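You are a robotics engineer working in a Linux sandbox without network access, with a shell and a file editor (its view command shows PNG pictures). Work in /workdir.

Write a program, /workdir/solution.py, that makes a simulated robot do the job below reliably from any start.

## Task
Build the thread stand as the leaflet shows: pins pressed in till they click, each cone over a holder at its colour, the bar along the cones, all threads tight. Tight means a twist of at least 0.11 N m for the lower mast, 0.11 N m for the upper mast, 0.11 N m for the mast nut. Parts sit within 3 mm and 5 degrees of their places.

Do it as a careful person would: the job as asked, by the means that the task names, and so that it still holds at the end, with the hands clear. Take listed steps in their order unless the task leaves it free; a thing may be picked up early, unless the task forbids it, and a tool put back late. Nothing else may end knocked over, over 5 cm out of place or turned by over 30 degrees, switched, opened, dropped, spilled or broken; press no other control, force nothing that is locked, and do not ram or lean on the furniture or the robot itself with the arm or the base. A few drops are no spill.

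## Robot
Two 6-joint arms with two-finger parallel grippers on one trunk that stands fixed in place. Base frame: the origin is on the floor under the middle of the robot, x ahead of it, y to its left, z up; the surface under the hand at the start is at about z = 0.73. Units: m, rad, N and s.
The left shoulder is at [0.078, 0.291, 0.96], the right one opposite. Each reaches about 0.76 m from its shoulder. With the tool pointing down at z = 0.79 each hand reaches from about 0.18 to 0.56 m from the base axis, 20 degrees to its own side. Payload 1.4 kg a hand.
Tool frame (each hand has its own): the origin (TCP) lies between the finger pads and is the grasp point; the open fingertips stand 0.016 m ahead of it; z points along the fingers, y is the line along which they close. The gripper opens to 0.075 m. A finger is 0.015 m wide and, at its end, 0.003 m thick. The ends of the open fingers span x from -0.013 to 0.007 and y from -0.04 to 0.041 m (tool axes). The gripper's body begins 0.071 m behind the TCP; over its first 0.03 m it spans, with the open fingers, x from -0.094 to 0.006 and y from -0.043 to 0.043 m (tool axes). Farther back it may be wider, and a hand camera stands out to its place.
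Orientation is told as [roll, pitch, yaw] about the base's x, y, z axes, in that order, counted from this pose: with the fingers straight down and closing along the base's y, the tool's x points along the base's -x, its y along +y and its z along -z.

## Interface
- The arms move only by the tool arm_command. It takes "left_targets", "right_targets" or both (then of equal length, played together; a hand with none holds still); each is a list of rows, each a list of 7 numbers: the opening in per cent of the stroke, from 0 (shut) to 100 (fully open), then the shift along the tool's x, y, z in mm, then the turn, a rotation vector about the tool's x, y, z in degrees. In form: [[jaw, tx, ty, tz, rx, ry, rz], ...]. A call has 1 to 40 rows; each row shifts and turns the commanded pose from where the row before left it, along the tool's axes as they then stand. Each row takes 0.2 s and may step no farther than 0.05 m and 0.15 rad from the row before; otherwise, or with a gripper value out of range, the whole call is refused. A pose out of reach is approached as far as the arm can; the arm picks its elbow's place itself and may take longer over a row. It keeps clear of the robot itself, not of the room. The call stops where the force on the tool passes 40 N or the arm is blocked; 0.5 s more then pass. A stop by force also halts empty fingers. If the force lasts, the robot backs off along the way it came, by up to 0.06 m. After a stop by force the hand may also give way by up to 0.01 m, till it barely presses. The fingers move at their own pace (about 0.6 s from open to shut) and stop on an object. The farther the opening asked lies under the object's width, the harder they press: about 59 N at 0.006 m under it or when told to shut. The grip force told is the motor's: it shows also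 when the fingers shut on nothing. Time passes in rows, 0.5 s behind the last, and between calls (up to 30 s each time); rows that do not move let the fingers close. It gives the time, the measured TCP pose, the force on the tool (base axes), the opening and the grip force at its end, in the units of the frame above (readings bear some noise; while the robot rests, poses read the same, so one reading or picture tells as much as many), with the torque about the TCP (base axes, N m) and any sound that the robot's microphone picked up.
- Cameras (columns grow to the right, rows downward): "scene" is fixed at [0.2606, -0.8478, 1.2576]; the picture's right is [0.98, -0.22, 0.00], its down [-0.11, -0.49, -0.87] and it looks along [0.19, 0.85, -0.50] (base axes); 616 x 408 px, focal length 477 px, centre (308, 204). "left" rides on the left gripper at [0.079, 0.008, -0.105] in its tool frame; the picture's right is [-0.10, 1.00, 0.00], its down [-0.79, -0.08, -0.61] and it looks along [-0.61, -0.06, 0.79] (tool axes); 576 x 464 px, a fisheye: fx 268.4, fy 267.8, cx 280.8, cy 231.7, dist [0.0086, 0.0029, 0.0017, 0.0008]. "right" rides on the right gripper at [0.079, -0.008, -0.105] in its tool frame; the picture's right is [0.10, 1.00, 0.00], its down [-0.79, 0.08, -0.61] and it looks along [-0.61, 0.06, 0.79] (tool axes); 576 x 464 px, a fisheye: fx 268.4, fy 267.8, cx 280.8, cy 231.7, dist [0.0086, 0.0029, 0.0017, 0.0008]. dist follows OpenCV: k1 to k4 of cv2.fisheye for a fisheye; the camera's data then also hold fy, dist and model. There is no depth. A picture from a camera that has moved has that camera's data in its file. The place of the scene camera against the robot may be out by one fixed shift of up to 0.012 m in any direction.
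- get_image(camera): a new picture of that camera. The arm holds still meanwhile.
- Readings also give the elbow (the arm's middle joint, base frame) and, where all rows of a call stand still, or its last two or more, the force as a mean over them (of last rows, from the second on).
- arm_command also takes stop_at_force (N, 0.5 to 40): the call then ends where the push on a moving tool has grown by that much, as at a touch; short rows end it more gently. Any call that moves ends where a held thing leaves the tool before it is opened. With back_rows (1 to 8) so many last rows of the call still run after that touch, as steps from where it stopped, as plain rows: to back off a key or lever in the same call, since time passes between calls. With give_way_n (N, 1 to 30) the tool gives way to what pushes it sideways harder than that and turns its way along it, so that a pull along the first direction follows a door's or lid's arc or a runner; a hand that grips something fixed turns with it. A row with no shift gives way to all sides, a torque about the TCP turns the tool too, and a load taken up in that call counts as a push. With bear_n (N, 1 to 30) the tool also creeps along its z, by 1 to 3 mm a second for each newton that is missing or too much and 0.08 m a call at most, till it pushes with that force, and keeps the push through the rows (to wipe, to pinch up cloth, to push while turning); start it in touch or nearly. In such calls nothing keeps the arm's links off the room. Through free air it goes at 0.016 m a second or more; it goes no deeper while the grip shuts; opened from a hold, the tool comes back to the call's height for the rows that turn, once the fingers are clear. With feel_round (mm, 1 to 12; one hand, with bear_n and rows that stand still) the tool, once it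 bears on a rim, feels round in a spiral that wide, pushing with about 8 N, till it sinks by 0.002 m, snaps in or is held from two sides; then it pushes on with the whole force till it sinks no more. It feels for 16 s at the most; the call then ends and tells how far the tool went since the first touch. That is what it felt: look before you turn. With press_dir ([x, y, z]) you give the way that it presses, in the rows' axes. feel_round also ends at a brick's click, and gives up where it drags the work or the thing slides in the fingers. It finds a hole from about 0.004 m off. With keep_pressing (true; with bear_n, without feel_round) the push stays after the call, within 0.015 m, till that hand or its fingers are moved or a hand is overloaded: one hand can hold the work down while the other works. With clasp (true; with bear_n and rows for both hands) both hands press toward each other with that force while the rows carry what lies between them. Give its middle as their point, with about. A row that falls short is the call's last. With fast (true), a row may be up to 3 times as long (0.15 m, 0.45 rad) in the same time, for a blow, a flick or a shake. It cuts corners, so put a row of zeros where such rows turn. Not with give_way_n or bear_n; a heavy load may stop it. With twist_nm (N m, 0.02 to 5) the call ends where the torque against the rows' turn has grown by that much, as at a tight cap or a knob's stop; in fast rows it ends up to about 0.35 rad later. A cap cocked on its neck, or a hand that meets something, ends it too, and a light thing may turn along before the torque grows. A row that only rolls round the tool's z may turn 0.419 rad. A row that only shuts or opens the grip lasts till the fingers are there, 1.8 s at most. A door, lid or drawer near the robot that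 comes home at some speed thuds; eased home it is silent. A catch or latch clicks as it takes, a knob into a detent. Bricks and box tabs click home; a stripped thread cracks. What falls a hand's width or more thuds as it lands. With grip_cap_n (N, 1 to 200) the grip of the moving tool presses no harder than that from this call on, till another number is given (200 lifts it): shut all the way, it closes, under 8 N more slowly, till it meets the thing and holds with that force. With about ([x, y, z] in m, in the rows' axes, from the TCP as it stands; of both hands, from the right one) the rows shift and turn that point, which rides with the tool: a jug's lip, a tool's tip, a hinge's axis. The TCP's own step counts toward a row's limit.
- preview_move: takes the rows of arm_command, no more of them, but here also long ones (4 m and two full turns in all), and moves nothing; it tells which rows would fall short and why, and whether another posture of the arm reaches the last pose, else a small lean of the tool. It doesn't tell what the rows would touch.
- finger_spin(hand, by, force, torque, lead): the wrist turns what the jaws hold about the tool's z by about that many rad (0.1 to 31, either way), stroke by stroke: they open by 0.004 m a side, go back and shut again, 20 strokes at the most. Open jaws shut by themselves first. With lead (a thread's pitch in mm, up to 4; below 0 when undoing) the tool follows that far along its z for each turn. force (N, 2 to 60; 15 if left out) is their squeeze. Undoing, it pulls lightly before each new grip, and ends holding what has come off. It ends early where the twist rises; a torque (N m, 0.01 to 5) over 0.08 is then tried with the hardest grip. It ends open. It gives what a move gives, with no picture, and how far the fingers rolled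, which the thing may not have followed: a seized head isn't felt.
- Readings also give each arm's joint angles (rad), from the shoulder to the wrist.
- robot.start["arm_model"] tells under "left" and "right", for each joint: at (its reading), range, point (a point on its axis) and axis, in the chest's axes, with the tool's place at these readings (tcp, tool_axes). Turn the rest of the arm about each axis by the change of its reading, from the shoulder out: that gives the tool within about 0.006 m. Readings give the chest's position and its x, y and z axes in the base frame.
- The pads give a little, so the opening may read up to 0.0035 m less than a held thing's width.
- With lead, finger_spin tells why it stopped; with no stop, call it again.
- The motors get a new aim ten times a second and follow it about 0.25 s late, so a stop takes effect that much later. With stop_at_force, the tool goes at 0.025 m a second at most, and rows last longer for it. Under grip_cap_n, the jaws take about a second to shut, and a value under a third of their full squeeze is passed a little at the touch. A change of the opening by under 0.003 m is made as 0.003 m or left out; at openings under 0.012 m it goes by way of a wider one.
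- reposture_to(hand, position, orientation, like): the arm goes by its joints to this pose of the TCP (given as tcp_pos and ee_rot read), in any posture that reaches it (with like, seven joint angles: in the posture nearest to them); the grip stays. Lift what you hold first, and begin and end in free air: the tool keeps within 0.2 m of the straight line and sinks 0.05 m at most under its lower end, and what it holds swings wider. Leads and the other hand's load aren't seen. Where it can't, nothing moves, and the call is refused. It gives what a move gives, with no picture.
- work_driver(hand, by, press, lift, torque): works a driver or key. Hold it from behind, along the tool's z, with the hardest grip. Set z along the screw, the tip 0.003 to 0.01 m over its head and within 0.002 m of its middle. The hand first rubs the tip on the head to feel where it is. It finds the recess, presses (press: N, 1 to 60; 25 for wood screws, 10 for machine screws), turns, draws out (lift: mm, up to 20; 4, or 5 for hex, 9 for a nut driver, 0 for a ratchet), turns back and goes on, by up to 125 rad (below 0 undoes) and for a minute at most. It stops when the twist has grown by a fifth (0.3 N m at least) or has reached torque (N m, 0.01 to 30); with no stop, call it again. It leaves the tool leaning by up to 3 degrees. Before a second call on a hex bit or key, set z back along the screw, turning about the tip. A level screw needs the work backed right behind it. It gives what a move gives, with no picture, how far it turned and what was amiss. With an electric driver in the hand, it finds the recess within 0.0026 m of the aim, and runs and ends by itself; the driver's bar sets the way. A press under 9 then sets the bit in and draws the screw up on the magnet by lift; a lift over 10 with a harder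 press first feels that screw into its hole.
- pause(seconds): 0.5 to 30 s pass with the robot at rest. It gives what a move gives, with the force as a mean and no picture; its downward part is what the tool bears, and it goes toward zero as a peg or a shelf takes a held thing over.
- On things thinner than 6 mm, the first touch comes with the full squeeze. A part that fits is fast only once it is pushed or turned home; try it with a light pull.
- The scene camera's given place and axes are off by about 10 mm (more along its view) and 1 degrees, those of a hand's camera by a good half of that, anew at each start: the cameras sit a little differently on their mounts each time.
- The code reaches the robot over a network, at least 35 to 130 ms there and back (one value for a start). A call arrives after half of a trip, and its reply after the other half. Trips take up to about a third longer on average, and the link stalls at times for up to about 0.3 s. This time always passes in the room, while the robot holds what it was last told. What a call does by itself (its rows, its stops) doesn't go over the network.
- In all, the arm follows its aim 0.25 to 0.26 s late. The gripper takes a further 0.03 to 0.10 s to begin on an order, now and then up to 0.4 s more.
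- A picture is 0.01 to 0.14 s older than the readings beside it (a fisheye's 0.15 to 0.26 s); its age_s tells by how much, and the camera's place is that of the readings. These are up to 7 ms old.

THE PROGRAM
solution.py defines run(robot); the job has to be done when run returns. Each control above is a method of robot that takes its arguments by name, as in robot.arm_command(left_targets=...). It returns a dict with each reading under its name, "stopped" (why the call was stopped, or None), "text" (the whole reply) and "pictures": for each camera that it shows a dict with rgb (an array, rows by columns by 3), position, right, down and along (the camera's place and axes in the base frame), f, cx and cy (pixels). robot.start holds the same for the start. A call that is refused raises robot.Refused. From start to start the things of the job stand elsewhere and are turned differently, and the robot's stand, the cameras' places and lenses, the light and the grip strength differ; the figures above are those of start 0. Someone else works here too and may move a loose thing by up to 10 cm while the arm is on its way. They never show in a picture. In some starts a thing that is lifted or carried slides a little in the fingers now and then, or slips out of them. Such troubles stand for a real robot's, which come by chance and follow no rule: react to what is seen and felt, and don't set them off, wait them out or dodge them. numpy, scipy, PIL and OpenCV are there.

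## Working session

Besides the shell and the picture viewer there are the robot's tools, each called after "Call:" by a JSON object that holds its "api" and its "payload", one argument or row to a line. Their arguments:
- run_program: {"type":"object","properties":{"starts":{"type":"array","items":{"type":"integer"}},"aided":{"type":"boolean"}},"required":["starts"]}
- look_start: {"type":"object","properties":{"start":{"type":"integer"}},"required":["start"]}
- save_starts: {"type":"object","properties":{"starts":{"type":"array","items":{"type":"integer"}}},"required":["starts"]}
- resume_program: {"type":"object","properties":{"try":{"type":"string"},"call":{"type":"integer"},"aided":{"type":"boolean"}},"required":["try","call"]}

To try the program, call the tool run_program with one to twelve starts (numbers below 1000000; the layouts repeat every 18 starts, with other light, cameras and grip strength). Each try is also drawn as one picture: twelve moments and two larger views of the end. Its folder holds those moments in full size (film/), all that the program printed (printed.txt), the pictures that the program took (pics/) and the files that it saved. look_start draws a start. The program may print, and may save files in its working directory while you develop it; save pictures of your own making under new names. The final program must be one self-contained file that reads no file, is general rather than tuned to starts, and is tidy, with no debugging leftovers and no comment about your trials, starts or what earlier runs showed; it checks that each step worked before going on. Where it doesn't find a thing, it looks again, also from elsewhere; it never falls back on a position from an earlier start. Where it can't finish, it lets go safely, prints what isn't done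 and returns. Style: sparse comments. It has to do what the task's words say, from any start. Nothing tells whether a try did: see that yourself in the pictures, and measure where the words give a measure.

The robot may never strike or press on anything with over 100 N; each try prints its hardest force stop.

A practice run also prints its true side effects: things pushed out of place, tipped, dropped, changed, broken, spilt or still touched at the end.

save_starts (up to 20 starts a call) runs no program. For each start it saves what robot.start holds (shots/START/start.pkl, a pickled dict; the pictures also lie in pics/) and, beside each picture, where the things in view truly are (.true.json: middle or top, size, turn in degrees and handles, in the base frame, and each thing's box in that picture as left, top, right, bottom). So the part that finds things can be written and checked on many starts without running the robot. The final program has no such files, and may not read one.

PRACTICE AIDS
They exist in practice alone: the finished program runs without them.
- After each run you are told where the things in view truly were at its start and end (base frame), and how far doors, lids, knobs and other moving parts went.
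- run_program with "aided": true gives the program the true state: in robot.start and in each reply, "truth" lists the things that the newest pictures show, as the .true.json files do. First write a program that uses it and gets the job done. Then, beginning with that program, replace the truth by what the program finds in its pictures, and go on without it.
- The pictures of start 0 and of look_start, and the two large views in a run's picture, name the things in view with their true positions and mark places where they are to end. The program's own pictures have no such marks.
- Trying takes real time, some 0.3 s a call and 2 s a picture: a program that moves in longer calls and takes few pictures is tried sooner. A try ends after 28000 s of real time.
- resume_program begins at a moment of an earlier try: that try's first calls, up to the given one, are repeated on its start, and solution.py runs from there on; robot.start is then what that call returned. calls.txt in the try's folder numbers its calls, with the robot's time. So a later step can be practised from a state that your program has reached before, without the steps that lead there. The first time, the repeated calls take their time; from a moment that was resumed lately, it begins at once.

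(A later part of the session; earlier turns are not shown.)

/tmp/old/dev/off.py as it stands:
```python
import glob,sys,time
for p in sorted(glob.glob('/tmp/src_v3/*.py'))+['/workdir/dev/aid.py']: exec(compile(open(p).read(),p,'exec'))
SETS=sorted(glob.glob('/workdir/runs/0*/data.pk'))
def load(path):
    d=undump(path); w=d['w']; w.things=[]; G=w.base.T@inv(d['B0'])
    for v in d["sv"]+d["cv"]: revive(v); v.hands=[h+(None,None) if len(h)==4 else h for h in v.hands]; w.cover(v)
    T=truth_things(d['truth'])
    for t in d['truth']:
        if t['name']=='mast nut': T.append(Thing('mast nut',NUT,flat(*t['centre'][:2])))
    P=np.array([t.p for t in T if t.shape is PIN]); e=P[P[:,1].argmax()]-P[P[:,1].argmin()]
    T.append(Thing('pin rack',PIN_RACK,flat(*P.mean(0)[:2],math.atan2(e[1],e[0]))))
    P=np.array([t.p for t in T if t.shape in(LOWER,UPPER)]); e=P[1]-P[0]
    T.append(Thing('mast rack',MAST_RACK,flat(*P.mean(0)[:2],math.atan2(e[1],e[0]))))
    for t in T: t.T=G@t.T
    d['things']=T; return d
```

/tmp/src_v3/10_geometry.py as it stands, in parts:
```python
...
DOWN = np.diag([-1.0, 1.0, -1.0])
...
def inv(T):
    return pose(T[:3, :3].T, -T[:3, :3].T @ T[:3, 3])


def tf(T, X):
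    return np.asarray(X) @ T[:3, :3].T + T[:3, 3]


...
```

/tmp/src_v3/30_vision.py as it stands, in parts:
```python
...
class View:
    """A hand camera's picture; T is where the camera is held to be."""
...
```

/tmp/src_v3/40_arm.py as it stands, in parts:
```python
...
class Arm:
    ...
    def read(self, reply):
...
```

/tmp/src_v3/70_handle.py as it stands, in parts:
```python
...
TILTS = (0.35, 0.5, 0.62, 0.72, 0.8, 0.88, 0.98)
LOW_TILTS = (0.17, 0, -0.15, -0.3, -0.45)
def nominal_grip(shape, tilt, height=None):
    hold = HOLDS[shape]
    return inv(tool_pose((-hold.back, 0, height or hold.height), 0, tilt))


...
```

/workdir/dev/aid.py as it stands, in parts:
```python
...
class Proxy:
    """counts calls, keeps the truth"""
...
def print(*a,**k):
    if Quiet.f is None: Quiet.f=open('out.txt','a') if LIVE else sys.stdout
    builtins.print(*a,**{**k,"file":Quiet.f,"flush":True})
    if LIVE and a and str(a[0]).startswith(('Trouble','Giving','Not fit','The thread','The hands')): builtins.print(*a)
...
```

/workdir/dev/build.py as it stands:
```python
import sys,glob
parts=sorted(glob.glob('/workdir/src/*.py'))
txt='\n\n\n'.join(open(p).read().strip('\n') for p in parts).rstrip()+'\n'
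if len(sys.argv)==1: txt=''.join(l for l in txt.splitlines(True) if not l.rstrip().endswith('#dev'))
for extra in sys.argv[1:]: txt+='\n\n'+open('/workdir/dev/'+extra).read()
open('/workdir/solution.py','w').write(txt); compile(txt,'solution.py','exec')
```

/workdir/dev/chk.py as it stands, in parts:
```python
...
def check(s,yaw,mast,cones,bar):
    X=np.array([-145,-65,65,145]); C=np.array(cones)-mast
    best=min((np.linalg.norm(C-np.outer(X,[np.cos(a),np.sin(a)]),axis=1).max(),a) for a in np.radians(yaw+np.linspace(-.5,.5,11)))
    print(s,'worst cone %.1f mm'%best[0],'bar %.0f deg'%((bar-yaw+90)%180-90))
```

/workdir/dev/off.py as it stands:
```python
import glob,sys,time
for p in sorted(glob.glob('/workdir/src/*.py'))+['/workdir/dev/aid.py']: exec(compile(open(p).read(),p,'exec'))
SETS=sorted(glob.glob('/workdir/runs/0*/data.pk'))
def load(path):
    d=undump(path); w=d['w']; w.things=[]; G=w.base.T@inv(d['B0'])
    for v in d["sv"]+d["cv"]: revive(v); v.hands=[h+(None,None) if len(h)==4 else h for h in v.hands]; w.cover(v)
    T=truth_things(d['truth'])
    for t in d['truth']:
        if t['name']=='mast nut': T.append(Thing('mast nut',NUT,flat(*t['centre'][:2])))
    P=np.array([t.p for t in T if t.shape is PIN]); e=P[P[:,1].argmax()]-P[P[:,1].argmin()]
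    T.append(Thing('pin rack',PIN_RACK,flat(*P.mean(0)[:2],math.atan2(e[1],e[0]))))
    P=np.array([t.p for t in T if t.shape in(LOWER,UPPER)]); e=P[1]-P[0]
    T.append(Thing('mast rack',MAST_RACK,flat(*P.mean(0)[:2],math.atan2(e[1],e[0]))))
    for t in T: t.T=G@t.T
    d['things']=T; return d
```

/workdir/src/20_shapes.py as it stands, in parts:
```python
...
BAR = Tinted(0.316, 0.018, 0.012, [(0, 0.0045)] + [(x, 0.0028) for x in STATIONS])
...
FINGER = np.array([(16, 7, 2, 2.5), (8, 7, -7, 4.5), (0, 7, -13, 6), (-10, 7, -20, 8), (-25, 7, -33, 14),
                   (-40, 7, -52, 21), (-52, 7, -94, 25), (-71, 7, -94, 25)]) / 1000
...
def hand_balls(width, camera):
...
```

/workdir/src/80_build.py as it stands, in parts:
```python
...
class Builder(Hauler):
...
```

Call:
{"api": "resume_program", "payload": {
  "try": "056_start238",
  "call": 508,
  "aided": true
}}

```text
start 238: the program ran to its end; ended at 2116 s after 519 calls; force stops 0; side effects: none; picture: runs/057_start238/film.png
truly, at the start (base frame, m): cone stand base middle [0.636, -0.1, 0.749], turned 73.0 degrees; cone holder middle [0.472, 0.358, 0.748], turned -87.0 degrees; brown thread cone middle [0.67, -0.438, 0.785], turned 124.0 degrees; cone holder middle [0.396, 0.235, 0.748], turned -87.0 degrees; blue thread cone middle [0.398, -0.308, 0.785], turned 36.0 degrees; cone holder middle [0.394, 0.062, 0.748], turned 10.0 degrees; black thread cone middle [0.54, -0.393, 0.785], turned -98.0 degrees; cone holder middle [0.379, -0.142, 0.748], turned 155.0 degrees; red thread cone middle [0.381, -0.417, 0.785], turned -107.0 degrees; thread guide bar middle [0.482, -0.136, 0.736], turned -85.0 degrees; spool pin middle [0.475, 0.221, 0.776], turned 4.0 degrees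; spool pin middle [0.478, 0.177, 0.776], turned 4.0 degrees; spool pin middle [0.481, 0.133, 0.776], turned 4.0 degrees; spool pin middle [0.483, 0.089, 0.776], turned 4.0 degrees; lower mast middle [0.641, 0.284, 0.807], turned 16.0 degrees; upper mast middle [0.658, 0.226, 0.804], turned 16.0 degrees
truly, at the end (base frame, m): cone stand base middle [0.456, -0.154, 0.749], turned 76.0 degrees; brown thread cone middle [0.414, -0.294, 0.804], turned 138.0 degrees; blue thread cone middle [0.435, -0.215, 0.804], turned 94.0 degrees; black thread cone middle [0.467, -0.091, 0.804], turned 29.0 degrees; red thread cone middle [0.486, -0.011, 0.804], turned -38.0 degrees; thread guide bar middle [0.449, -0.153, 0.963], turned -104.0 degrees; lower mast middle [0.45, -0.153, 0.818], turned -31.0 degrees; upper mast middle [0.45, -0.153, 0.925], turned -20.0 degrees; mast nut middle [0.45, -0.153, 0.98], turned 59.0 degrees; pin block middle [0.472, 0.151, 0.744], turned -85.0 degrees; peg board middle [0.642, 0.256, 0.744], turned -74.0 degrees
Trouble: blocked (test).
Trouble: blocked (test).
Trouble: the cone holder has been moved.
Trouble: blocked (test).
Trouble: blocked (test).
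Trouble: blocked (test).
Trouble: blocked (test).
Trouble: blocked (test).
Trouble: blocked (test).
Trouble: the thread guide bar has to be taken anew.
Trouble: blocked (test).
```

```bash
cd /workdir && cp /tmp/final_v3.py solution.py; grep -E "MARK|heading|Trouble|bar turn|aside" runs/057_start238/out.txt | cut -c1-150
```

```text
MARK s6 cone holder t=0 checkpoint s6 call 508 real 371 cpu 1
  first heading right 0.008291376605021623
Trouble: blocked (test).
  then heading right -0.2510279739729384
MARK s7 cone holder t=0 checkpoint s7 call 545 real 414 cpu 8
  #545 aside cone holder 1.48 (array([0.4 , 0.22, 0.73]), 0.0, 'left')
  first heading right 1.0012124219309484
Trouble: blocked (test).
  then heading right 1.5247055523841897
MARK s8 cone holder t=0 checkpoint s8 call 608 real 479 cpu 18
Trouble: the cone holder has been moved.
  then heading left -1.299630966122912
MARK s9 cone holder t=0 checkpoint s9 call 652 real 528 cpu 28
  first heading left -0.6445522718590544
Trouble: blocked (test).
  then heading left -0.9038916450241044
MARK s10 red thread cone t=0 checkpoint s10 call 688 real 581 cpu 36
  first heading right 0.5905155169231299
Trouble: blocked (test).
  then heading right 0.8530568737464157
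MARK s11 black thread cone t=0 checkpoint s11 call 723 real 622 cpu 42
  first heading right 0.7355350790100439
Trouble: blocked (test).
  then heading right 2.045153631677794
MARK s12 blue thread cone t=0 checkpoint s12 call 758 real 662 cpu 48
  first heading right 0.4773158783671956
Trouble: blocked (test).
  then heading right 0.739364889067043
MARK s13 brown thread cone t=0 checkpoint s13 call 796 real 710 cpu 56
  first heading right 0.2729158460061587
Trouble: blocked (test).
  then heading right 0.012776819496368663
MARK s14 thread guide bar t=0 checkpoint s14 call 833 real 747 cpu 61
  first heading right 1.312739948174443
Trouble: blocked (test).
  #850 aside thread guide bar 1.36 (array([ 0.38, -0.05,  0.73]), 1.3089969389957472, 'right')
Trouble: the thread guide bar has to be taken anew.
  then heading right 1.321020936138576
MARK s15 mast nut t=0 checkpoint s15 call 913 real 834 cpu 71
  first heading right 0.35854945326991544
Trouble: blocked (test).
  then heading right 0.09548488175087766
  #1026 bar turn [(np.float64(0.8), -0.1), (np.float64(0.88), 0.4)]
```

```bash
cd /workdir && python3 dev/build.py && python3 dev/lint.py; awk 'length($0)>120' solution.py; cp solution.py /tmp/final_v4.py; diff /tmp/final_v3.py solution.py; md5sum solution.py; cat dev/chk.py
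```

```text
once ['run']
undefined set()
attr never read set()
blank runs []
headers []
453a454
>     balls += [(x, side * width * 250, z, 13) for x, z in ((-50, -50), (-82, -63)) for side in (1, -1)]
2430c2431,2432
<         self.visit(arm, hand_pose(arm.grip, goal[:3, 3] + over * UP + peek, heading))
---
>         approach = hand_pose(arm.grip, goal[:3, 3] + over * UP, heading)
>         self.visit(arm, shift(*peek) @ approach)
2466a2469,2470
>         if tried < 7 or self.attempt > 1:  # something is in the hand's way, so it will come from elsewhere
>             arm.barred += arm.postures([approach])
2681d2684
<         self.left.barred, self.right.barred = [], []
2682a2686,2687
>             if self.attempt % 4 == 0:
>                 self.left.barred, self.right.barred = [], []
3dc00cf26b44c0b089c27a760a0e272e  solution.py
import numpy as np
def check(s,yaw,mast,cones,bar):
    X=np.array([-145,-65,65,145]); C=np.array(cones)-mast
    best=min((np.linalg.norm(C-np.outer(X,[np.cos(a),np.sin(a)]),axis=1).max(),a) for a in np.radians(yaw+np.linspace(-.5,.5,11)))
    print(s,'worst cone %.1f mm'%best[0],'bar %.0f deg'%((bar-yaw+90)%180-90))
```

Call:
{"api": "run_program", "payload": {
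  "starts": [225,226,227,228,229,230,231,232,233]
}}

```text
start 225: the program ran to its end; ended at 1536 s after 777 calls; force stops 0; side effects: none; picture: runs/058_start225/film.png
truly, at the start (base frame, m): cone stand base middle [0.515, 0.008, 0.749], turned -95.0 degrees; cone holder middle [0.348, 0.49, 0.748], turned 90.0 degrees; brown thread cone middle [0.452, -0.461, 0.785], turned -98.0 degrees; cone holder middle [0.326, 0.332, 0.748], turned 28.0 degrees; blue thread cone middle [0.326, -0.129, 0.785], turned -168.0 degrees; cone holder middle [0.38, 0.165, 0.748], turned -77.0 degrees; black thread cone middle [0.479, -0.275, 0.785], turned 6.0 degrees; cone holder middle [0.306, 0.117, 0.748], turned 141.0 degrees; red thread cone middle [0.338, -0.376, 0.785], turned -48.0 degrees; thread guide bar middle [0.401, -0.058, 0.736], turned -85.0 degrees; spool pin middle [0.448, 0.417, 0.776], turned 2.0 degrees; spool pin middle [0.45, 0.373, 0.776], turned 2.0 degrees; spool pin middle [0.452, 0.329, 0.776], turned 2.0 degrees; spool pin middle [0.453, 0.285, 0.776], turned 2.0 degrees; lower mast middle [0.553, 0.326, 0.807], turned 27.0 degrees; upper mast middle [0.58, 0.273, 0.804], turned 27.0 degrees
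truly, at the end (base frame, m): cone stand base middle [0.434, 0.014, 0.749], turned -97.0 degrees; brown thread cone middle [0.458, 0.155, 0.804], turned -47.0 degrees; blue thread cone middle [0.446, 0.079, 0.804], turned 151.0 degrees; black thread cone middle [0.434, -0.051, 0.804], turned 81.0 degrees; red thread cone middle [0.423, -0.132, 0.804], turned -10.0 degrees; thread guide bar middle [0.44, 0.013, 0.963], turned -96.0 degrees; lower mast middle [0.441, 0.013, 0.818], turned -8.0 degrees; upper mast middle [0.441, 0.013, 0.925], turned -3.0 degrees; mast nut middle [0.441, 0.013, 0.98], turned 162.0 degrees; pin block middle [0.448, 0.351, 0.744], turned -89.0 degrees; peg board middle [0.559, 0.299, 0.744], turned -62.0 degrees
The thread stand is built.

start 226: the program ran to its end; ended at 1694 s after 866 calls; force stops 0; side effects: none; picture: runs/058_start226/film.png
truly, at the start (base frame, m): cone stand base middle [0.611, -0.138, 0.749], turned -97.0 degrees; cone holder middle [0.401, 0.356, 0.748], turned 136.0 degrees; brown thread cone middle [0.428, -0.504, 0.785], turned 141.0 degrees; cone holder middle [0.319, 0.336, 0.748], turned 33.0 degrees; blue thread cone middle [0.332, -0.325, 0.785], turned -4.0 degrees; cone holder middle [0.339, 0.228, 0.748], turned -112.0 degrees; black thread cone middle [0.434, -0.318, 0.785], turned -62.0 degrees; cone holder middle [0.336, -0.027, 0.748], turned 138.0 degrees; red thread cone middle [0.331, -0.45, 0.785], turned -30.0 degrees; thread guide bar middle [0.439, -0.083, 0.736], turned -91.0 degrees; spool pin middle [0.484, 0.247, 0.776], turned -2.0 degrees; spool pin middle [0.483, 0.203, 0.776], turned -2.0 degrees; spool pin middle [0.482, 0.159, 0.776],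 turned -2.0 degrees; spool pin middle [0.48, 0.115, 0.776], turned -2.0 degrees; lower mast middle [0.64, 0.226, 0.807], turned 14.0 degrees; upper mast middle [0.655, 0.168, 0.804], turned 14.0 degrees
truly, at the end (base frame, m): cone stand base middle [0.448, -0.125, 0.749], turned -95.0 degrees; brown thread cone middle [0.464, 0.02, 0.804], turned -153.0 degrees; blue thread cone middle [0.46, -0.06, 0.804], turned 47.0 degrees; black thread cone middle [0.449, -0.192, 0.804], turned 10.0 degrees; red thread cone middle [0.443, -0.269, 0.804], turned 34.0 degrees; thread guide bar middle [0.455, -0.126, 0.963], turned -93.0 degrees; lower mast middle [0.454, -0.125, 0.818], turned -25.0 degrees; upper mast middle [0.454, -0.125, 0.925], turned -18.0 degrees; mast nut middle [0.454, -0.125, 0.98], turned -125.0 degrees; pin block middle [0.478, 0.18, 0.744], turned -91.0 degrees; peg board middle [0.637, 0.201, 0.744], turned -76.0 degrees
The thread stand is built.

start 227: the program ran to its end; ended at 1755 s after 931 calls; force stops 0; side effects: none; picture: runs/058_start227/film.png
truly, at the start (base frame, m): cone stand base middle [0.653, -0.156, 0.749], turned 97.0 degrees; cone holder middle [0.476, 0.373, 0.748], turned 99.0 degrees; brown thread cone middle [0.587, -0.513, 0.785], turned -13.0 degrees; cone holder middle [0.371, 0.23, 0.748], turned -66.0 degrees; blue thread cone middle [0.385, -0.272, 0.785], turned -179.0 degrees; cone holder middle [0.346, 0.129, 0.748], turned -4.0 degrees; black thread cone middle [0.437, -0.36, 0.785], turned -130.0 degrees; cone holder middle [0.479, 0.043, 0.748], turned -180.0 degrees; red thread cone middle [0.426, -0.501, 0.785], turned 125.0 degrees; thread guide bar middle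 [0.541, -0.091, 0.736], turned -93.0 degrees; spool pin middle [0.451, 0.278, 0.776], turned 35.0 degrees; spool pin middle [0.476, 0.241, 0.776], turned 35.0 degrees; spool pin middle [0.501, 0.205, 0.776], turned 35.0 degrees; spool pin middle [0.527, 0.169, 0.776], turned 35.0 degrees; lower mast middle [0.703, 0.264, 0.807], turned 5.0 degrees; upper mast middle [0.709, 0.204, 0.804], turned 5.0 degrees
truly, at the end (base frame, m): cone stand base middle [0.457, -0.068, 0.749], turned 93.0 degrees; brown thread cone middle [0.456, -0.214, 0.804], turned 36.0 degrees; blue thread cone middle [0.454, -0.132, 0.804], turned -116.0 degrees; black thread cone middle [0.446, -0.005, 0.804], turned -68.0 degrees; red thread cone middle [0.443, 0.076, 0.804], turned -160.0 degrees; thread guide bar middle [0.451, -0.069, 0.963], turned -87.0 degrees; lower mast middle [0.451, -0.069, 0.818], turned -32.0 degrees; upper mast middle [0.451, -0.069, 0.925], turned -24.0 degrees; mast nut middle [0.451, -0.069, 0.98], turned 15.0 degrees; pin block middle [0.488, 0.224, 0.744], turned -55.0 degrees
The thread stand is built.

start 228: the program ran to its end; ended at 1404 s after 678 calls; force stops 0; side effects: none; picture: runs/058_start228/film.png
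truly, at the start (base frame, m): cone stand base middle [0.455, 0.005, 0.749], turned 95.0 degrees; cone holder middle [0.261, 0.479, 0.748], turned 17.0 degrees; brown thread cone middle [0.378, -0.368, 0.785], turned 78.0 degrees; cone holder middle [0.262, 0.305, 0.748], turned 122.0 degrees; blue thread cone middle [0.248, -0.215, 0.785], turned 0.0 degrees; cone holder middle [0.258, 0.226, 0.748], turned 122.0 degrees; black thread cone middle [0.5, -0.25, 0.785], turned 138.0 degrees; cone holder middle [0.302, 0.135, 0.748], turned -122.0 degrees; red thread cone middle [0.338, -0.467, 0.785], turned 128.0 degrees; thread guide bar middle [0.321, -0.101, 0.736], turned -91.0 degrees; spool pin middle [0.337, 0.437, 0.776], turned 9.0 degrees; spool pin middle [0.344, 0.394, 0.776], turned 9.0 degrees; spool pin middle [0.351, 0.35, 0.776], turned 9.0 degrees; spool pin middle [0.358, 0.307, 0.776], turned 9.0 degrees; lower mast middle [0.489, 0.345, 0.807], turned 20.0 degrees; upper mast middle [0.51, 0.289, 0.804], turned 20.0 degrees
truly, at the end (base frame, m): cone stand base middle [0.455, 0.005, 0.749], turned 95.0 degrees; brown thread cone middle [0.461, -0.14, 0.804], turned 127.0 degrees; blue thread cone middle [0.453, -0.061, 0.804], turned 6.0 degrees; black thread cone middle [0.441, 0.07, 0.804], turned 137.0 degrees; red thread cone middle [0.435, 0.15, 0.804], turned -140.0 degrees; thread guide bar middle [0.448, 0.005, 0.963], turned -83.0 degrees; lower mast middle [0.448, 0.005, 0.818], turned -20.0 degrees; upper mast middle [0.448, 0.005, 0.925], turned -14.0 degrees; mast nut middle [0.448, 0.005, 0.98], turned 112.0 degrees; pin block middle [0.344, 0.371, 0.744], turned -80.0 degrees; peg board middle [0.493, 0.317, 0.744], turned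 -72.0 degrees
The thread stand is built.

start 229: the program ran to its end; ended at 1755 s after 848 calls; force stops 0; side effects: none; picture: runs/058_start229/film.png
truly, at the start (base frame, m): cone stand base middle [0.531, -0.088, 0.749], turned -93.0 degrees; cone holder middle [0.334, 0.346, 0.748], turned 78.0 degrees; brown thread cone middle [0.61, -0.383, 0.785], turned 88.0 degrees; cone holder middle [0.334, 0.22, 0.748], turned -81.0 degrees; blue thread cone middle [0.371, -0.382, 0.785], turned 87.0 degrees; cone holder middle [0.323, 0.086, 0.748], turned -41.0 degrees; black thread cone middle [0.485, -0.386, 0.785], turned -76.0 degrees; cone holder middle [0.333, -0.004, 0.748], turned 147.0 degrees; red thread cone middle [0.456, -0.562, 0.785], turned -8.0 degrees; thread guide bar middle [0.413, -0.153, 0.736], turned -98.0 degrees; spool pin middle [0.435, 0.284, 0.776], turned 12.0 degrees; spool pin middle [0.444, 0.241, 0.776], turned 12.0 degrees; spool pin middle [0.453, 0.198, 0.776], turned 12.0 degrees; spool pin middle [0.462, 0.155, 0.776], turned 12.0 degrees; lower mast middle [0.635, 0.267, 0.807], turned 2.0 degrees; upper mast middle [0.638, 0.207, 0.804], turned 2.0 degrees
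truly, at the end (base frame, m): cone stand base middle [0.448, -0.083, 0.749], turned -88.0 degrees; cone holder middle [0.448, 0.062, 0.767], turned 38.0 degrees; brown thread cone middle [0.448, 0.062, 0.804], turned 142.0 degrees; blue thread cone middle [0.451, -0.019, 0.804], turned 155.0 degrees; black thread cone middle [0.455, -0.148, 0.804], turned 2.0 degrees; red thread cone middle [0.46, -0.227, 0.804], turned 52.0 degrees; thread guide bar middle [0.454, -0.083, 0.963], turned -87.0 degrees; lower mast middle [0.454, -0.083, 0.818], turned -37.0 degrees; upper mast middle [0.454, -0.083, 0.925], turned -30.0 degrees; mast nut middle [0.454, -0.083, 0.98], turned 161.0 degrees; pin block middle [0.445, 0.218, 0.744], turned -78.0 degrees; peg board middle [0.63, 0.238, 0.744], turned -87.0 degrees
Trouble: the thread guide bar slipped out of the fingers.
Trouble: the thread guide bar slipped out of the fingers.
The thread stand is built.

start 230: the program ran to its end; ended at 1759 s after 874 calls; force stops 0; side effects: none; picture: runs/058_start230/film.png
truly, at the start (base frame, m): cone stand base middle [0.569, -0.099, 0.749], turned -94.0 degrees; cone holder middle [0.389, 0.39, 0.748], turned -67.0 degrees; brown thread cone middle [0.493, -0.456, 0.785], turned -121.0 degrees; cone holder middle [0.387, 0.268, 0.748], turned -116.0 degrees; blue thread cone middle [0.354, -0.266, 0.785], turned 84.0 degrees; cone holder middle [0.374, 0.168, 0.748], turned -144.0 degrees; black thread cone middle [0.589, -0.351, 0.785], turned -88.0 degrees; cone holder middle [0.449, 0.065, 0.748], turned 116.0 degrees; red thread cone middle [0.391, -0.393, 0.785], turned -104.0 degrees; thread guide bar middle [0.43, -0.182, 0.736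], turned -84.0 degrees; spool pin middle [0.487, 0.296, 0.776], turned 9.0 degrees; spool pin middle [0.494, 0.253, 0.776], turned 9.0 degrees; spool pin middle [0.5, 0.209, 0.776], turned 9.0 degrees; spool pin middle [0.507, 0.166, 0.776], turned 9.0 degrees; lower mast middle [0.691, 0.266, 0.807], turned 19.0 degrees; upper mast middle [0.711, 0.209, 0.804], turned 19.0 degrees
truly, at the end (base frame, m): cone stand base middle [0.462, -0.071, 0.749], turned -86.0 degrees; brown thread cone middle [0.458, 0.073, 0.804], turned -57.0 degrees; blue thread cone middle [0.463, -0.004, 0.804], turned -176.0 degrees; black thread cone middle [0.47, -0.136, 0.804], turned -15.0 degrees; red thread cone middle [0.477, -0.215, 0.804], turned -47.0 degrees; thread guide bar middle [0.468, -0.071, 0.963], turned -85.0 degrees; lower mast middle [0.468, -0.07, 0.818], turned -17.0 degrees; upper mast middle [0.468, -0.07, 0.925], turned -4.0 degrees; mast nut middle [0.468, -0.07, 0.98], turned -2.0 degrees; pin block middle [0.493, 0.23, 0.744], turned -80.0 degrees
Trouble: the blue thread cone has been moved.
Trouble: the thread guide bar slipped out of the fingers.
Trouble: the thread guide bar slipped out of the fingers.
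The thread stand is built.

start 231: the program ran to its end; ended at 1611 s after 787 calls; force stops 0; side effects: none; picture: runs/058_start231/film.png
truly, at the start (base frame, m): cone stand base middle [0.618, 0.011, 0.749], turned -101.0 degrees; cone holder middle [0.421, 0.48, 0.748], turned -137.0 degrees; brown thread cone middle [0.594, -0.316, 0.785], turned 132.0 degrees; cone holder middle [0.408, 0.37, 0.748], turned -68.0 degrees; blue thread cone middle [0.398, -0.208, 0.785], turned -123.0 degrees; cone holder middle [0.414, 0.295, 0.748], turned -164.0 degrees; black thread cone middle [0.499, -0.32, 0.785], turned -76.0 degrees; cone holder middle [0.374, 0.094, 0.748], turned -92.0 degrees; red thread cone middle [0.399, -0.304, 0.785], turned 98.0 degrees; thread guide bar middle [0.437, 0.051, 0.736], turned -96.0 degrees; spool pin middle [0.523, 0.42, 0.776], turned 5.0 degrees; spool pin middle [0.527, 0.377, 0.776], turned 5.0 degrees; spool pin middle [0.532, 0.333, 0.776], turned 5.0 degrees; spool pin middle [0.536, 0.289, 0.776], turned 5.0 degrees; lower mast middle [0.611, 0.326, 0.807], turned 14.0 degrees; upper mast middle [0.626, 0.267, 0.804], turned 14.0 degrees
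truly, at the end (base frame, m): cone stand base middle [0.467, 0.006, 0.749], turned -107.0 degrees; brown thread cone middle [0.517, 0.144, 0.804], turned -153.0 degrees; blue thread cone middle [0.492, 0.068, 0.804], turned 165.0 degrees; black thread cone middle [0.453, -0.059, 0.804], turned -42.0 degrees; red thread cone middle [0.431, -0.134, 0.804], turned 123.0 degrees; thread guide bar middle [0.473, 0.004, 0.963], turned -106.0 degrees; lower mast middle [0.473, 0.004, 0.818], turned -22.0 degrees; upper mast middle [0.473, 0.004, 0.925], turned -15.0 degrees; mast nut middle [0.473, 0.004, 0.98], turned -47.0 degrees; pin block middle [0.526, 0.354, 0.744], turned -85.0 degrees; peg board middle [0.611, 0.297, 0.744], turned -77.0 degrees
Trouble: the cone holder has been moved.
The thread stand is built.

start 232: the program ran to its end; ended at 1566 s after 787 calls; force stops 0; side effects: none; picture: runs/058_start232/film.png
truly, at the start (base frame, m): cone stand base middle [0.517, 0.079, 0.749], turned 86.0 degrees; cone holder middle [0.354, 0.397, 0.748], turned 9.0 degrees; brown thread cone middle [0.512, -0.383, 0.785], turned -161.0 degrees; cone holder middle [0.251, 0.375, 0.748], turned 55.0 degrees; blue thread cone middle [0.271, -0.137, 0.785], turned 173.0 degrees; cone holder middle [0.314, 0.298, 0.748], turned -64.0 degrees; black thread cone middle [0.339, -0.233, 0.785], turned -37.0 degrees; cone holder middle [0.301, 0.203, 0.748], turned 84.0 degrees; red thread cone middle [0.361, -0.329, 0.785], turned -157.0 degrees; thread guide bar middle [0.389, 0.091, 0.736], turned -88.0 degrees; spool pin middle [0.435, 0.485, 0.776], turned 2.0 degrees; spool pin middle [0.437, 0.441, 0.776], turned 2.0 degrees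; spool pin middle [0.439, 0.397, 0.776], turned 2.0 degrees; spool pin middle [0.441, 0.353, 0.776], turned 2.0 degrees; lower mast middle [0.585, 0.433, 0.807], turned 8.0 degrees; upper mast middle [0.593, 0.374, 0.804], turned 8.0 degrees
truly, at the end (base frame, m): cone stand base middle [0.456, 0.035, 0.749], turned 86.0 degrees; brown thread cone middle [0.44, -0.108, 0.804], turned -123.0 degrees; blue thread cone middle [0.446, -0.027, 0.804], turned 169.0 degrees; black thread cone middle [0.454, 0.101, 0.804], turned -30.0 degrees; red thread cone middle [0.458, 0.18, 0.804], turned -70.0 degrees; thread guide bar middle [0.449, 0.035, 0.963], turned -92.0 degrees; lower mast middle [0.45, 0.036, 0.818], turned -44.0 degrees; upper mast middle [0.45, 0.036, 0.925], turned -31.0 degrees; mast nut middle [0.45, 0.036, 0.98], turned -127.0 degrees; pin block middle [0.437, 0.419, 0.744], turned -88.0 degrees; peg board middle [0.578, 0.4, 0.744], turned -80.0 degrees
The thread stand is built.

start 233: the program ran to its end; ended at 1641 s after 849 calls; force stops 0; side effects: none; picture: runs/058_start233/film.png
truly, at the start (base frame, m): cone stand base middle [0.548, -0.019, 0.749], turned -88.0 degrees; cone holder middle [0.394, 0.377, 0.748], turned 52.0 degrees; brown thread cone middle [0.509, -0.409, 0.785], turned 96.0 degrees; cone holder middle [0.321, 0.255, 0.748], turned -73.0 degrees; blue thread cone middle [0.394, -0.309, 0.785], turned -55.0 degrees; cone holder middle [0.343, 0.144, 0.748], turned 63.0 degrees; black thread cone middle [0.589, -0.299, 0.785], turned 112.0 degrees; cone holder middle [0.332, 0.045, 0.748], turned 104.0 degrees; red thread cone middle [0.403, -0.468, 0.785], turned 135.0 degrees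; thread guide bar middle [0.434, -0.07, 0.736], turned -96.0 degrees; spool pin middle [0.424, 0.293, 0.776], turned 8.0 degrees; spool pin middle [0.431, 0.25, 0.776], turned 8.0 degrees; spool pin middle [0.437, 0.206, 0.776], turned 8.0 degrees; spool pin middle [0.444, 0.163, 0.776], turned 8.0 degrees; lower mast middle [0.679, 0.285, 0.807], turned -19.0 degrees; upper mast middle [0.66, 0.228, 0.804], turned -19.0 degrees
truly, at the end (base frame, m): cone stand base middle [0.435, -0.079, 0.749], turned -81.0 degrees; brown thread cone middle [0.419, 0.065, 0.804], turned 155.0 degrees; blue thread cone middle [0.429, -0.014, 0.804], turned 0.0 degrees; black thread cone middle [0.451, -0.143, 0.804], turned 178.0 degrees; red thread cone middle [0.463, -0.22, 0.804], turned -157.0 degrees; thread guide bar middle [0.441, -0.078, 0.963], turned -79.0 degrees; lower mast middle [0.441, -0.078, 0.818], turned -58.0 degrees; upper mast middle [0.441, -0.078, 0.925], turned -46.0 degrees; mast nut middle [0.441, -0.078, 0.98], turned -29.0 degrees; pin block middle [0.43, 0.225, 0.744], turned -82.0 degrees
The thread stand is built.
```

```bash
cd /workdir && python3 - <<'EOF'
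exec(open('dev/chk.py').read())
check(225,-97,(441,13),[(458,155),(446,79),(434,-51),(423,-132)],-96)
check(226,-95,(454,-125),[(464,20),(460,-60),(449,-192),(443,-269)],-93)
check(227,93,(451,-69),[(456,-214),(454,-132),(446,-5),(443,76)],-87)
check(228,95,(448,5),[(461,-140),(453,-61),(441,70),(435,150)],-83)
check(229,-88,(454,-83),[(448,62),(451,-19),(455,-148),(460,-227)],-87)
check(230,-86,(468,-70),[(458,73),(463,-4),(470,-136),(477,-215)],-85)
check(231,-107,(473,4),[(517,144),(492,68),(453,-59),(431,-134)],-106)
check(232,86,(450,36),[(440,-108),(446,-27),(454,101),(458,180)],-92)
check(233,-81,(441,-78),[(419,65),(429,-14),(451,-143),(463,-220)],-79)
EOF
```

```text
225 worst cone 2.8 mm bar 1 deg
226 worst cone 2.2 mm bar 2 deg
227 worst cone 2.1 mm bar 0 deg
228 worst cone 1.4 mm bar 2 deg
229 worst cone 1.3 mm bar 1 deg
230 worst cone 2.3 mm bar 1 deg
231 worst cone 1.9 mm bar 1 deg
232 worst cone 1.9 mm bar 2 deg
233 worst cone 1.6 mm bar 2 deg
```

View /workdir/runs/058_start229/film.png

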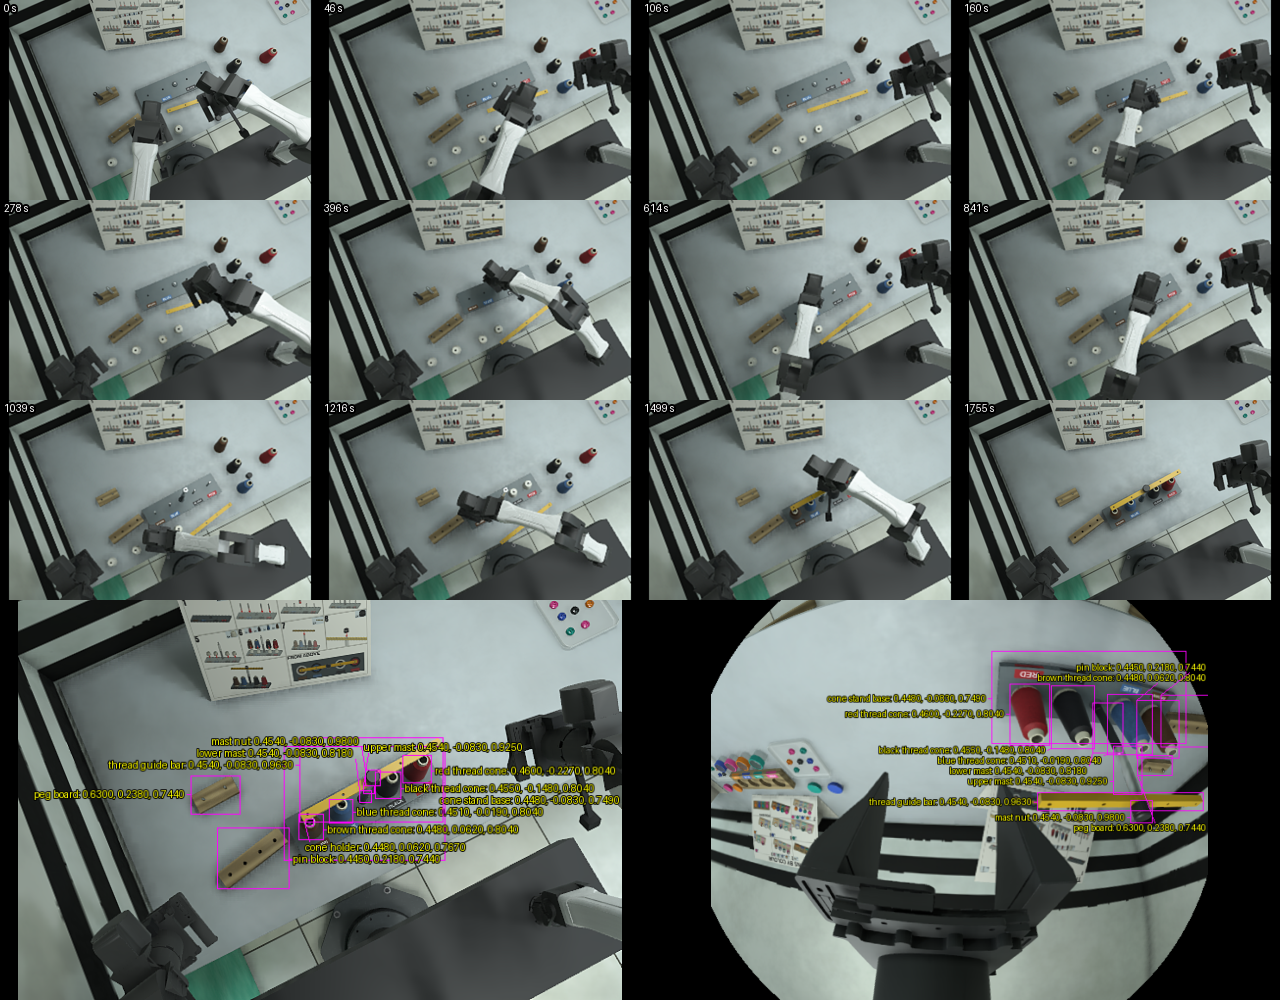

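```bash
cd /workdir && for s in 229 230; do echo == $s; grep -n -v "arm_command\|get_image" runs/058_start$s/calls.txt | cut -d: -f2 | awk '$4=="pause" || $1<300' | tr '\n' ';' | cut -c1-900; echo; ls runs/058_start$s/pics | grep png | sort -n | awk -F_ '$1<330' | sed 's/.png//;s/_right/R/;s/_left/L/' | tr '\n' ' '; echo; done; grep -l "bar slipped" runs/0[45]*/printed.txt
```

```text
== 229
1 0.8 s reposture_to;3 4.1 s reposture_to;87 161.2 s pause;88 162.0 s reposture_to;134 258.6 s pause;135 259.5 s reposture_to;

000L 000R 000_scene 006L 008L 010L 013L 016R 019R 021R 023R 027L 030L 032L 035L 037L 040L 044R 046R 049R 051R 054R 056R 060L 062L 065L 067L 071R 073R 075R 078R 081R 090R 096R 100L 110L 112L 115L 117L 120R 122R 125R 127R 131L 133L 135L 139R 141R 143R 145R 148R 150R 154L 164L 166L 168L 170L 173R 176R 178R 180R 184L 186L 188L 191R 193R 195R 198R 201R 203R 206L 213L 218L 222R 242R 245L 248L 250L 252L 254L 257R 259R 262R 264R 266R 269L 271L 273L 275L 279R 281R 283R 285R 287R 297R 314R 317L 326L 
== 230
1 0.8 s reposture_to;3 4.2 s reposture_to;108 182.2 s pause;109 183.0 s reposture_to;156 285.8 s pause;157 286.7 s reposture_to;

000L 000R 000_scene 006L 008L 010L 013L 016R 019R 021R 023R 027L 030L 032L 035L 037L 040L 044R 046R 049R 051R 054R 057R 061L 063L 065L 068L 071R 074R 076R 078R 081R 084L 087L 089L 091L 095R 097R 100R 102R 106L 114L 120L 123L 134L 136L 139L 141L 144R 146R 149R 151R 155L 157L 159L 162R 165R 167R 169R 172R 174R 177L 188L 191L 193L 195L 198R 200R 202R 205R 208L 210L 212L 216R 218R 220R 222R 225R 227R 230L 238L 243L 246R 264R 268L 270L 272L 274L 276L 280R 282R 284R 286R 288R 291L 294L 296L 298L 301R 303R 305R 307R 310R 323R 328R 
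runs/041_start127/printed.txt
runs/044_start153/printed.txt
runs/048_start160/printed.txt
runs/050_start173/printed.txt
runs/050_start175/printed.txt
runs/050_start178/printed.txt
runs/058_start229/printed.txt
runs/058_start230/printed.txt
```

```bash
cd /workdir && sed -n '80,90p;128,136p' runs/058_start229/calls.txt | tr '\n' ';'; echo; sed -n '102,110p;150,158p' runs/058_start230/calls.txt | tr '\n' ';'; python3 - <<'EOF'
import cv2,numpy as np
rows=[]
for s,ks in ((229,['090_right','096_right','100_left','110_left','154_left','184_left']),(230,['106_left','114_left','120_left','123_left','177_left','188_left'])):
    ims=[]
    for k in ks:
        im=cv2.imread(f'runs/058_start{s}/pics/{k}.png')
        im=np.zeros((464,576,3),np.uint8) if im is None else im
        im=cv2.resize(im,(384,309)); cv2.putText(im,f'{s} {k}',(5,15),0,.5,(0,255,255),1); ims.append(im)
    rows+= [np.hstack(ims[:3]),np.hstack(ims[3:])]
cv2.imwrite('v/bar229.jpg',np.vstack(rows))
EOF
grep -c "bar slipped" runs/0[45]*/printed.txt | grep -v ":0"
```

```text
80 151.4 s arm_command;81 151.5 s get_image;82 153.7 s arm_command;83 155.1 s arm_command;84 156.1 s arm_command;85 157.9 s arm_command;86 160.1 s arm_command;87 161.2 s pause;88 162.0 s reposture_to;89 166.1 s arm_command;90 166.2 s get_image;128 250.2 s get_image;129 251.9 s arm_command;130 253.3 s arm_command;131 254.3 s arm_command;132 256.0 s arm_command;133 257.5 s arm_command;134 258.6 s pause;135 259.5 s reposture_to;136 263.7 s arm_command;
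102 172.8 s arm_command;103 174.2 s arm_command;104 175.2 s arm_command;105 176.8 s arm_command;106 178.7 s arm_command;107 181.2 s arm_command;108 182.2 s pause;109 183.0 s reposture_to;110 186.8 s arm_command;150 277.7 s arm_command;151 279.1 s arm_command;152 280.1 s arm_command;153 281.1 s arm_command;154 282.7 s arm_command;155 284.7 s arm_command;156 285.8 s pause;157 286.7 s reposture_to;158 290.5 s arm_command;runs/041_start127/printed.txt:1
runs/044_start153/printed.txt:1
runs/048_start160/printed.txt:1
runs/050_start173/printed.txt:1
runs/050_start175/printed.txt:1
runs/050_start178/printed.txt:1
runs/058_start229/printed.txt:2
runs/058_start230/printed.txt:2
```

View /workdir/v/bar229.jpg

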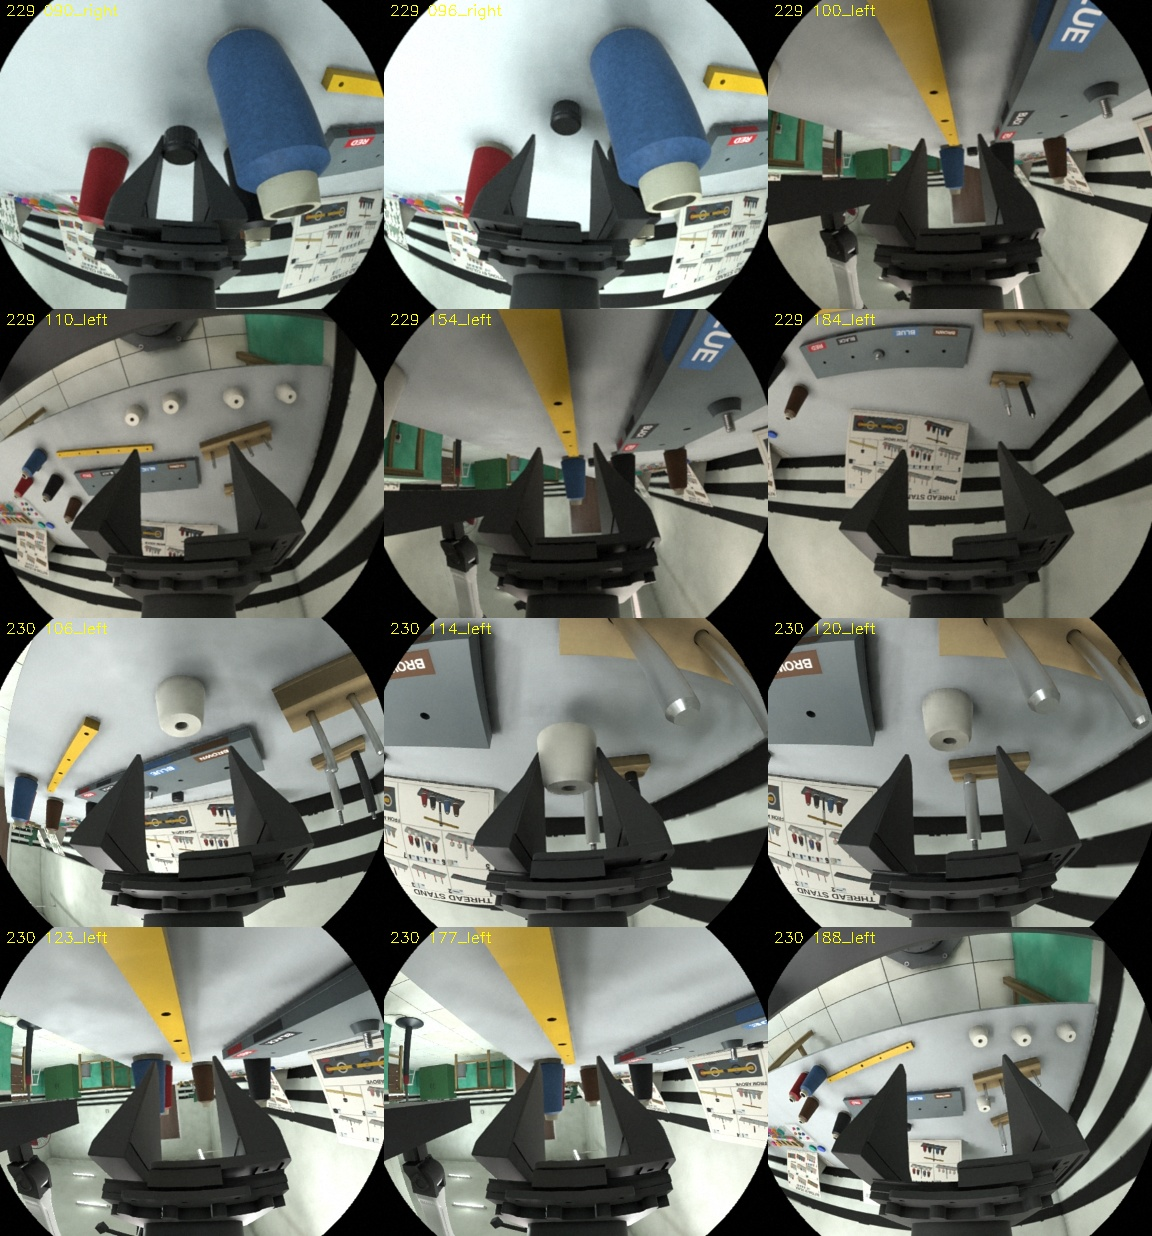

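```bash
cd /workdir && cat > dev/t57.py <<'EOF'
exec(open('/workdir/dev/off.py').read())
import json
st=pickle.load(open('/workdir/shots/4/start.pkl','rb'))
class R: start=st; Refused=KeyError
w=Builder(R)
for s,ks in ((229,['100_left','154_left','206_left','213_left','218_left']),(230,['123_left','177_left','230_left','238_left'])):
  for k in ks:
    d=f'/workdir/runs/058_start{s}/pics/'
    j=json.load(open(d+k+'.json')); j['rgb']=cv2.imread(d+k+'.png')[...,::-1].copy(); v=View(j)
    T=v.T@inv(getattr(w,k.split('_')[1]).cal.nominal)
    print(s,k,'tilt %.2f'%math.asin(-T[2,0]),T[:3,3]*1e3)
for t in TILTS+LOW_TILTS:
    H=inv(nominal_grip(BAR,t)); b=hand_balls(.018,np.eye(4))[:32]; X=tf(H,b[:,:3])
    F=np.array([(x,0,z) for z,f,k,_ in FINGER for x in (f,k)]); print(t,'ball gap %.1f'%((X[:,2]-b[:,3]).min()*1e3),'finger outline z',tf(H,F)[:6,2]*1e3)
EOF
python3 dev/t57.py; for r in 041_start127 044_start153 048_start160 050_start173 050_start175 050_start178; do echo == $r; grep -B4 -A1 "bar slipped" runs/$r/out.txt | cut -c1-190; done; grep -n "nominal_grip" src/*.py | cut -c1-170
```

```text
229 100_left tilt 0.82 [ 421.16 -119.16  785.53]
229 154_left tilt 0.81 [ 413.2  -115.28  782.52]
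229 206_left tilt 0.82 [ 412.99 -109.72  787.93]
229 213_left tilt 0.78 [282.96 -96.55 779.65]
229 218_left tilt 0.83 [ 288.8  -104.42  780.37]
230 123_left tilt 0.86 [ 433.04 -140.64  775.74]
230 177_left tilt 0.85 [ 397.86 -104.97  771.96]
230 230_left tilt 0.85 [ 389.87 -100.37  772.42]
230 238_left tilt 0.85 [ 345.11 -111.05  776.53]
0.35 ball gap 3.3 finger outline z [ 2.07  3.78  9.58 14.39 17.1  23.96]
0.5 ball gap 3.7 finger outline z [ 2.1   4.5   9.12 15.84 16.14 25.73]
0.62 ball gap 4.3 finger outline z [ 2.41  5.32  8.92 17.06 15.43 27.05]
0.72 ball gap 4.9 finger outline z [ 2.86  6.15  8.87 18.1  14.88 28.07]
0.8 ball gap 5.4 finger outline z [ 3.33  6.92  8.9  18.95 14.48 28.83]
0.88 ball gap 6.1 finger outline z [ 3.91  7.76  9.01 19.8  14.1  29.52]
0.98 ball gap 7.0 finger outline z [ 4.77  8.93  9.23 20.86 13.69 30.3 ]
0.17 ball gap 3.2 finger outline z [ 2.55  3.39 10.43 12.8  18.32 21.7 ]
0 ball gap 3.5 finger outline z [ 3.5  3.5 11.5 11.5 19.5 19.5]
-0.15 ball gap 4.1 finger outline z [ 4.73  3.98 12.64 10.54 20.55 17.56]
-0.3 ball gap 5.0 finger outline z [ 6.28  4.81 13.93  9.79 21.57 15.66]
-0.45 ball gap 6.1 finger outline z [ 8.14  5.96 15.34  9.25 22.54 13.85]
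== 041_start127
   at postures:1104 < true_up:2546 < persist:2583 # 750
   truth []
checkpoint t751 call 751 real 660 cpu 5
# 753 stopped in row 17 (left hand): the held thing left the tool; the commanded pose is now the measured one
Trouble: the thread guide bar slipped out of the fingers.
   at play:1031 < follow:1090 < go:1282 < rest:1293 < survey:1328 < take_stock:1587 < persist:2581 # 754
== 044_start153
  #824 sight thread guide bar [-1.76 -1.2  -0.37 -0.02 -0.01  0.01] score 0.90 n 144 share 0.90 ([0.31, -0.167], 0.73, -91.0, 0)
  #830 gripped 16.80 53.00 [ 0.08 -0.41  0.02  0.44  0.   -0.12]
# 832 heard: thud
DROP thread guide bar row 9 of 21 hand [ 0.41 -0.08  1.01]
Trouble: the thread guide bar slipped out of the fingers.
   at offer:2803 < bring:2402 < mount:2483 < persist:2592 # 834
== 048_start160
  #64 site [array([0.45, 0.02])] [np.float64(0.4740448999112383), np.float64(0.4994011702473916)] (array([0.28, 0.  , 0.73]), 1.9198621771937625) []
  #67 sight thread guide bar [ 1.26  1.18 -0.09 -0.    0.06 -0.42] score 0.90 n 139 share 0.87 ([0.389, 0.091], 0.73, -88.0, 0)
  #71 gripped 16.80 53.00 [-1.53  0.33 -0.75  0.27  0.17  0.22]
# 72 stopped in row 6 (left hand): the held thing left the tool; the commanded pose is now the measured one
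Trouble: the thread guide bar slipped out of the fingers.
   at play:1035 < follow:1102 < slide:1119 < pick:1814 < draw_in:2278 < persist:2622 # 73
== 050_start173
  #1124 sight thread guide bar [-0.12  0.25  0.69  0.   -0.02 -0.34] score 0.85 n 148 share 0.93 ([0.351, -0.132], 0.73, -89.0, 0)
  #1127 gripped 16.70 56.90 [ 0.76 -1.55 -0.28  0.1   0.51 -0.1 ]
# 1129 heard: thud
DROP thread guide bar row 6 of 24 hand [ 0.37 -0.09  0.93]
Trouble: the thread guide bar slipped out of the fingers.
   at offer:2876 < bring:2475 < mount:2550 < persist:2661 # 1131
== 050_start175
  #1036 plan 1.39 ('left', 'thread guide bar', 0.88, -1.3976718816629676)
  #1039 sight thread guide bar [ 2.27 -0.52 -0.65 -0.01 -0.05 -0.06] score 0.83 n 138 share 0.86 ([0.302, -0.156], 0.73, -79.0, 0)
  #1044 gripped 16.80 55.20 [-0.95 -0.1   0.26 -0.25 -0.33 -0.02]
DROP thread guide bar row 3 of 22 hand [ 0.36 -0.11  0.86]
Trouble: the thread guide bar slipped out of the fingers.
   at offer:2876 < bring:2475 < mount:2550 < persist:2661 # 1048
== 050_start178
  #839 plan 1.36 ('left', 'thread guide bar', 0.88, -1.2187239866054969)
  #842 sight thread guide bar [ 0.65  0.11  0.49 -0.01  0.13 -0.38] score 0.87 n 150 share 0.94 ([0.282, 0.002], 0.73, -68.0, 0)
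  #845 gripped 16.80 52.90 [ 0.48 -0.44 -0.07 -0.12  0.08 -0.22]
DROP thread guide bar row 6 of 29 hand [ 0.37 -0.02  0.92]
Trouble: the thread guide bar slipped out of the fingers.
   at offer:2876 < bring:2475 < mount:2550 < persist:2661 # 849
src/70_handle.py:9:def nominal_grip(shape, tilt, height=None):
src/70_handle.py:140:            grip = nominal_grip(shape, tilt)
src/72_fallen.py:38:            hand = T @ shift(along, 0, 0) @ inv(nominal_grip(shape, tilt + lean, height))
src/72_fallen.py:107:                grips = [nominal_grip(shape, tilt) for tilt in TILTS]
src/72_fallen.py:114:            grips = [nominal_grip(shape, tilt, grasp_heights(shape)[0]) for tilt in (-2.3, 2.3)]
src/75_haul.py:36:                     if arm.solve(top @ flat(0, 0, turn, 0) @ inv(nominal_grip(BAR, tilt)), 0.07) is not None), 1.2)
```

```bash
cd /workdir && cat > dev/t58.py <<'EOF'
def run(robot):
    robot=Proxy(robot)
    def R(d): return Rot.from_euler('xyz',d['left_ee_rot']).as_matrix()@DOWN
    def move(d,jaw,dz,n):
        v=R(d).T@(0,0,dz/n)
        d=robot.arm_command(left_targets=[[jaw,*map(float,v),0,0,0]]*n+[[jaw,0,0,0,0,0,0]]*3)
        builtins.print(jaw,dz,np.array(d['left_tcp_pos'])*1e3,d['left_grip_width'],d['left_grip_force'],d['left_contact_force'],d['stopped'])
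        return d
    def show(d):
        v=View(robot.get_image(camera='left')['pictures']['left'])
        builtins.print('   ',[(t['centre'],t['foot_top_z'],t['yaw'],t['tilt']) for t in robot.truth if 'bar' in t['name']])
    d=robot.r.start; builtins.print(np.array(d['left_tcp_pos'])*1e3,d['left_grip_width']); show(d)
    for k in range(4): d=move(d,0,10,3); show(d)
EOF
python3 dev/build.py aid.py t58.py
```

```text
(no output)
```

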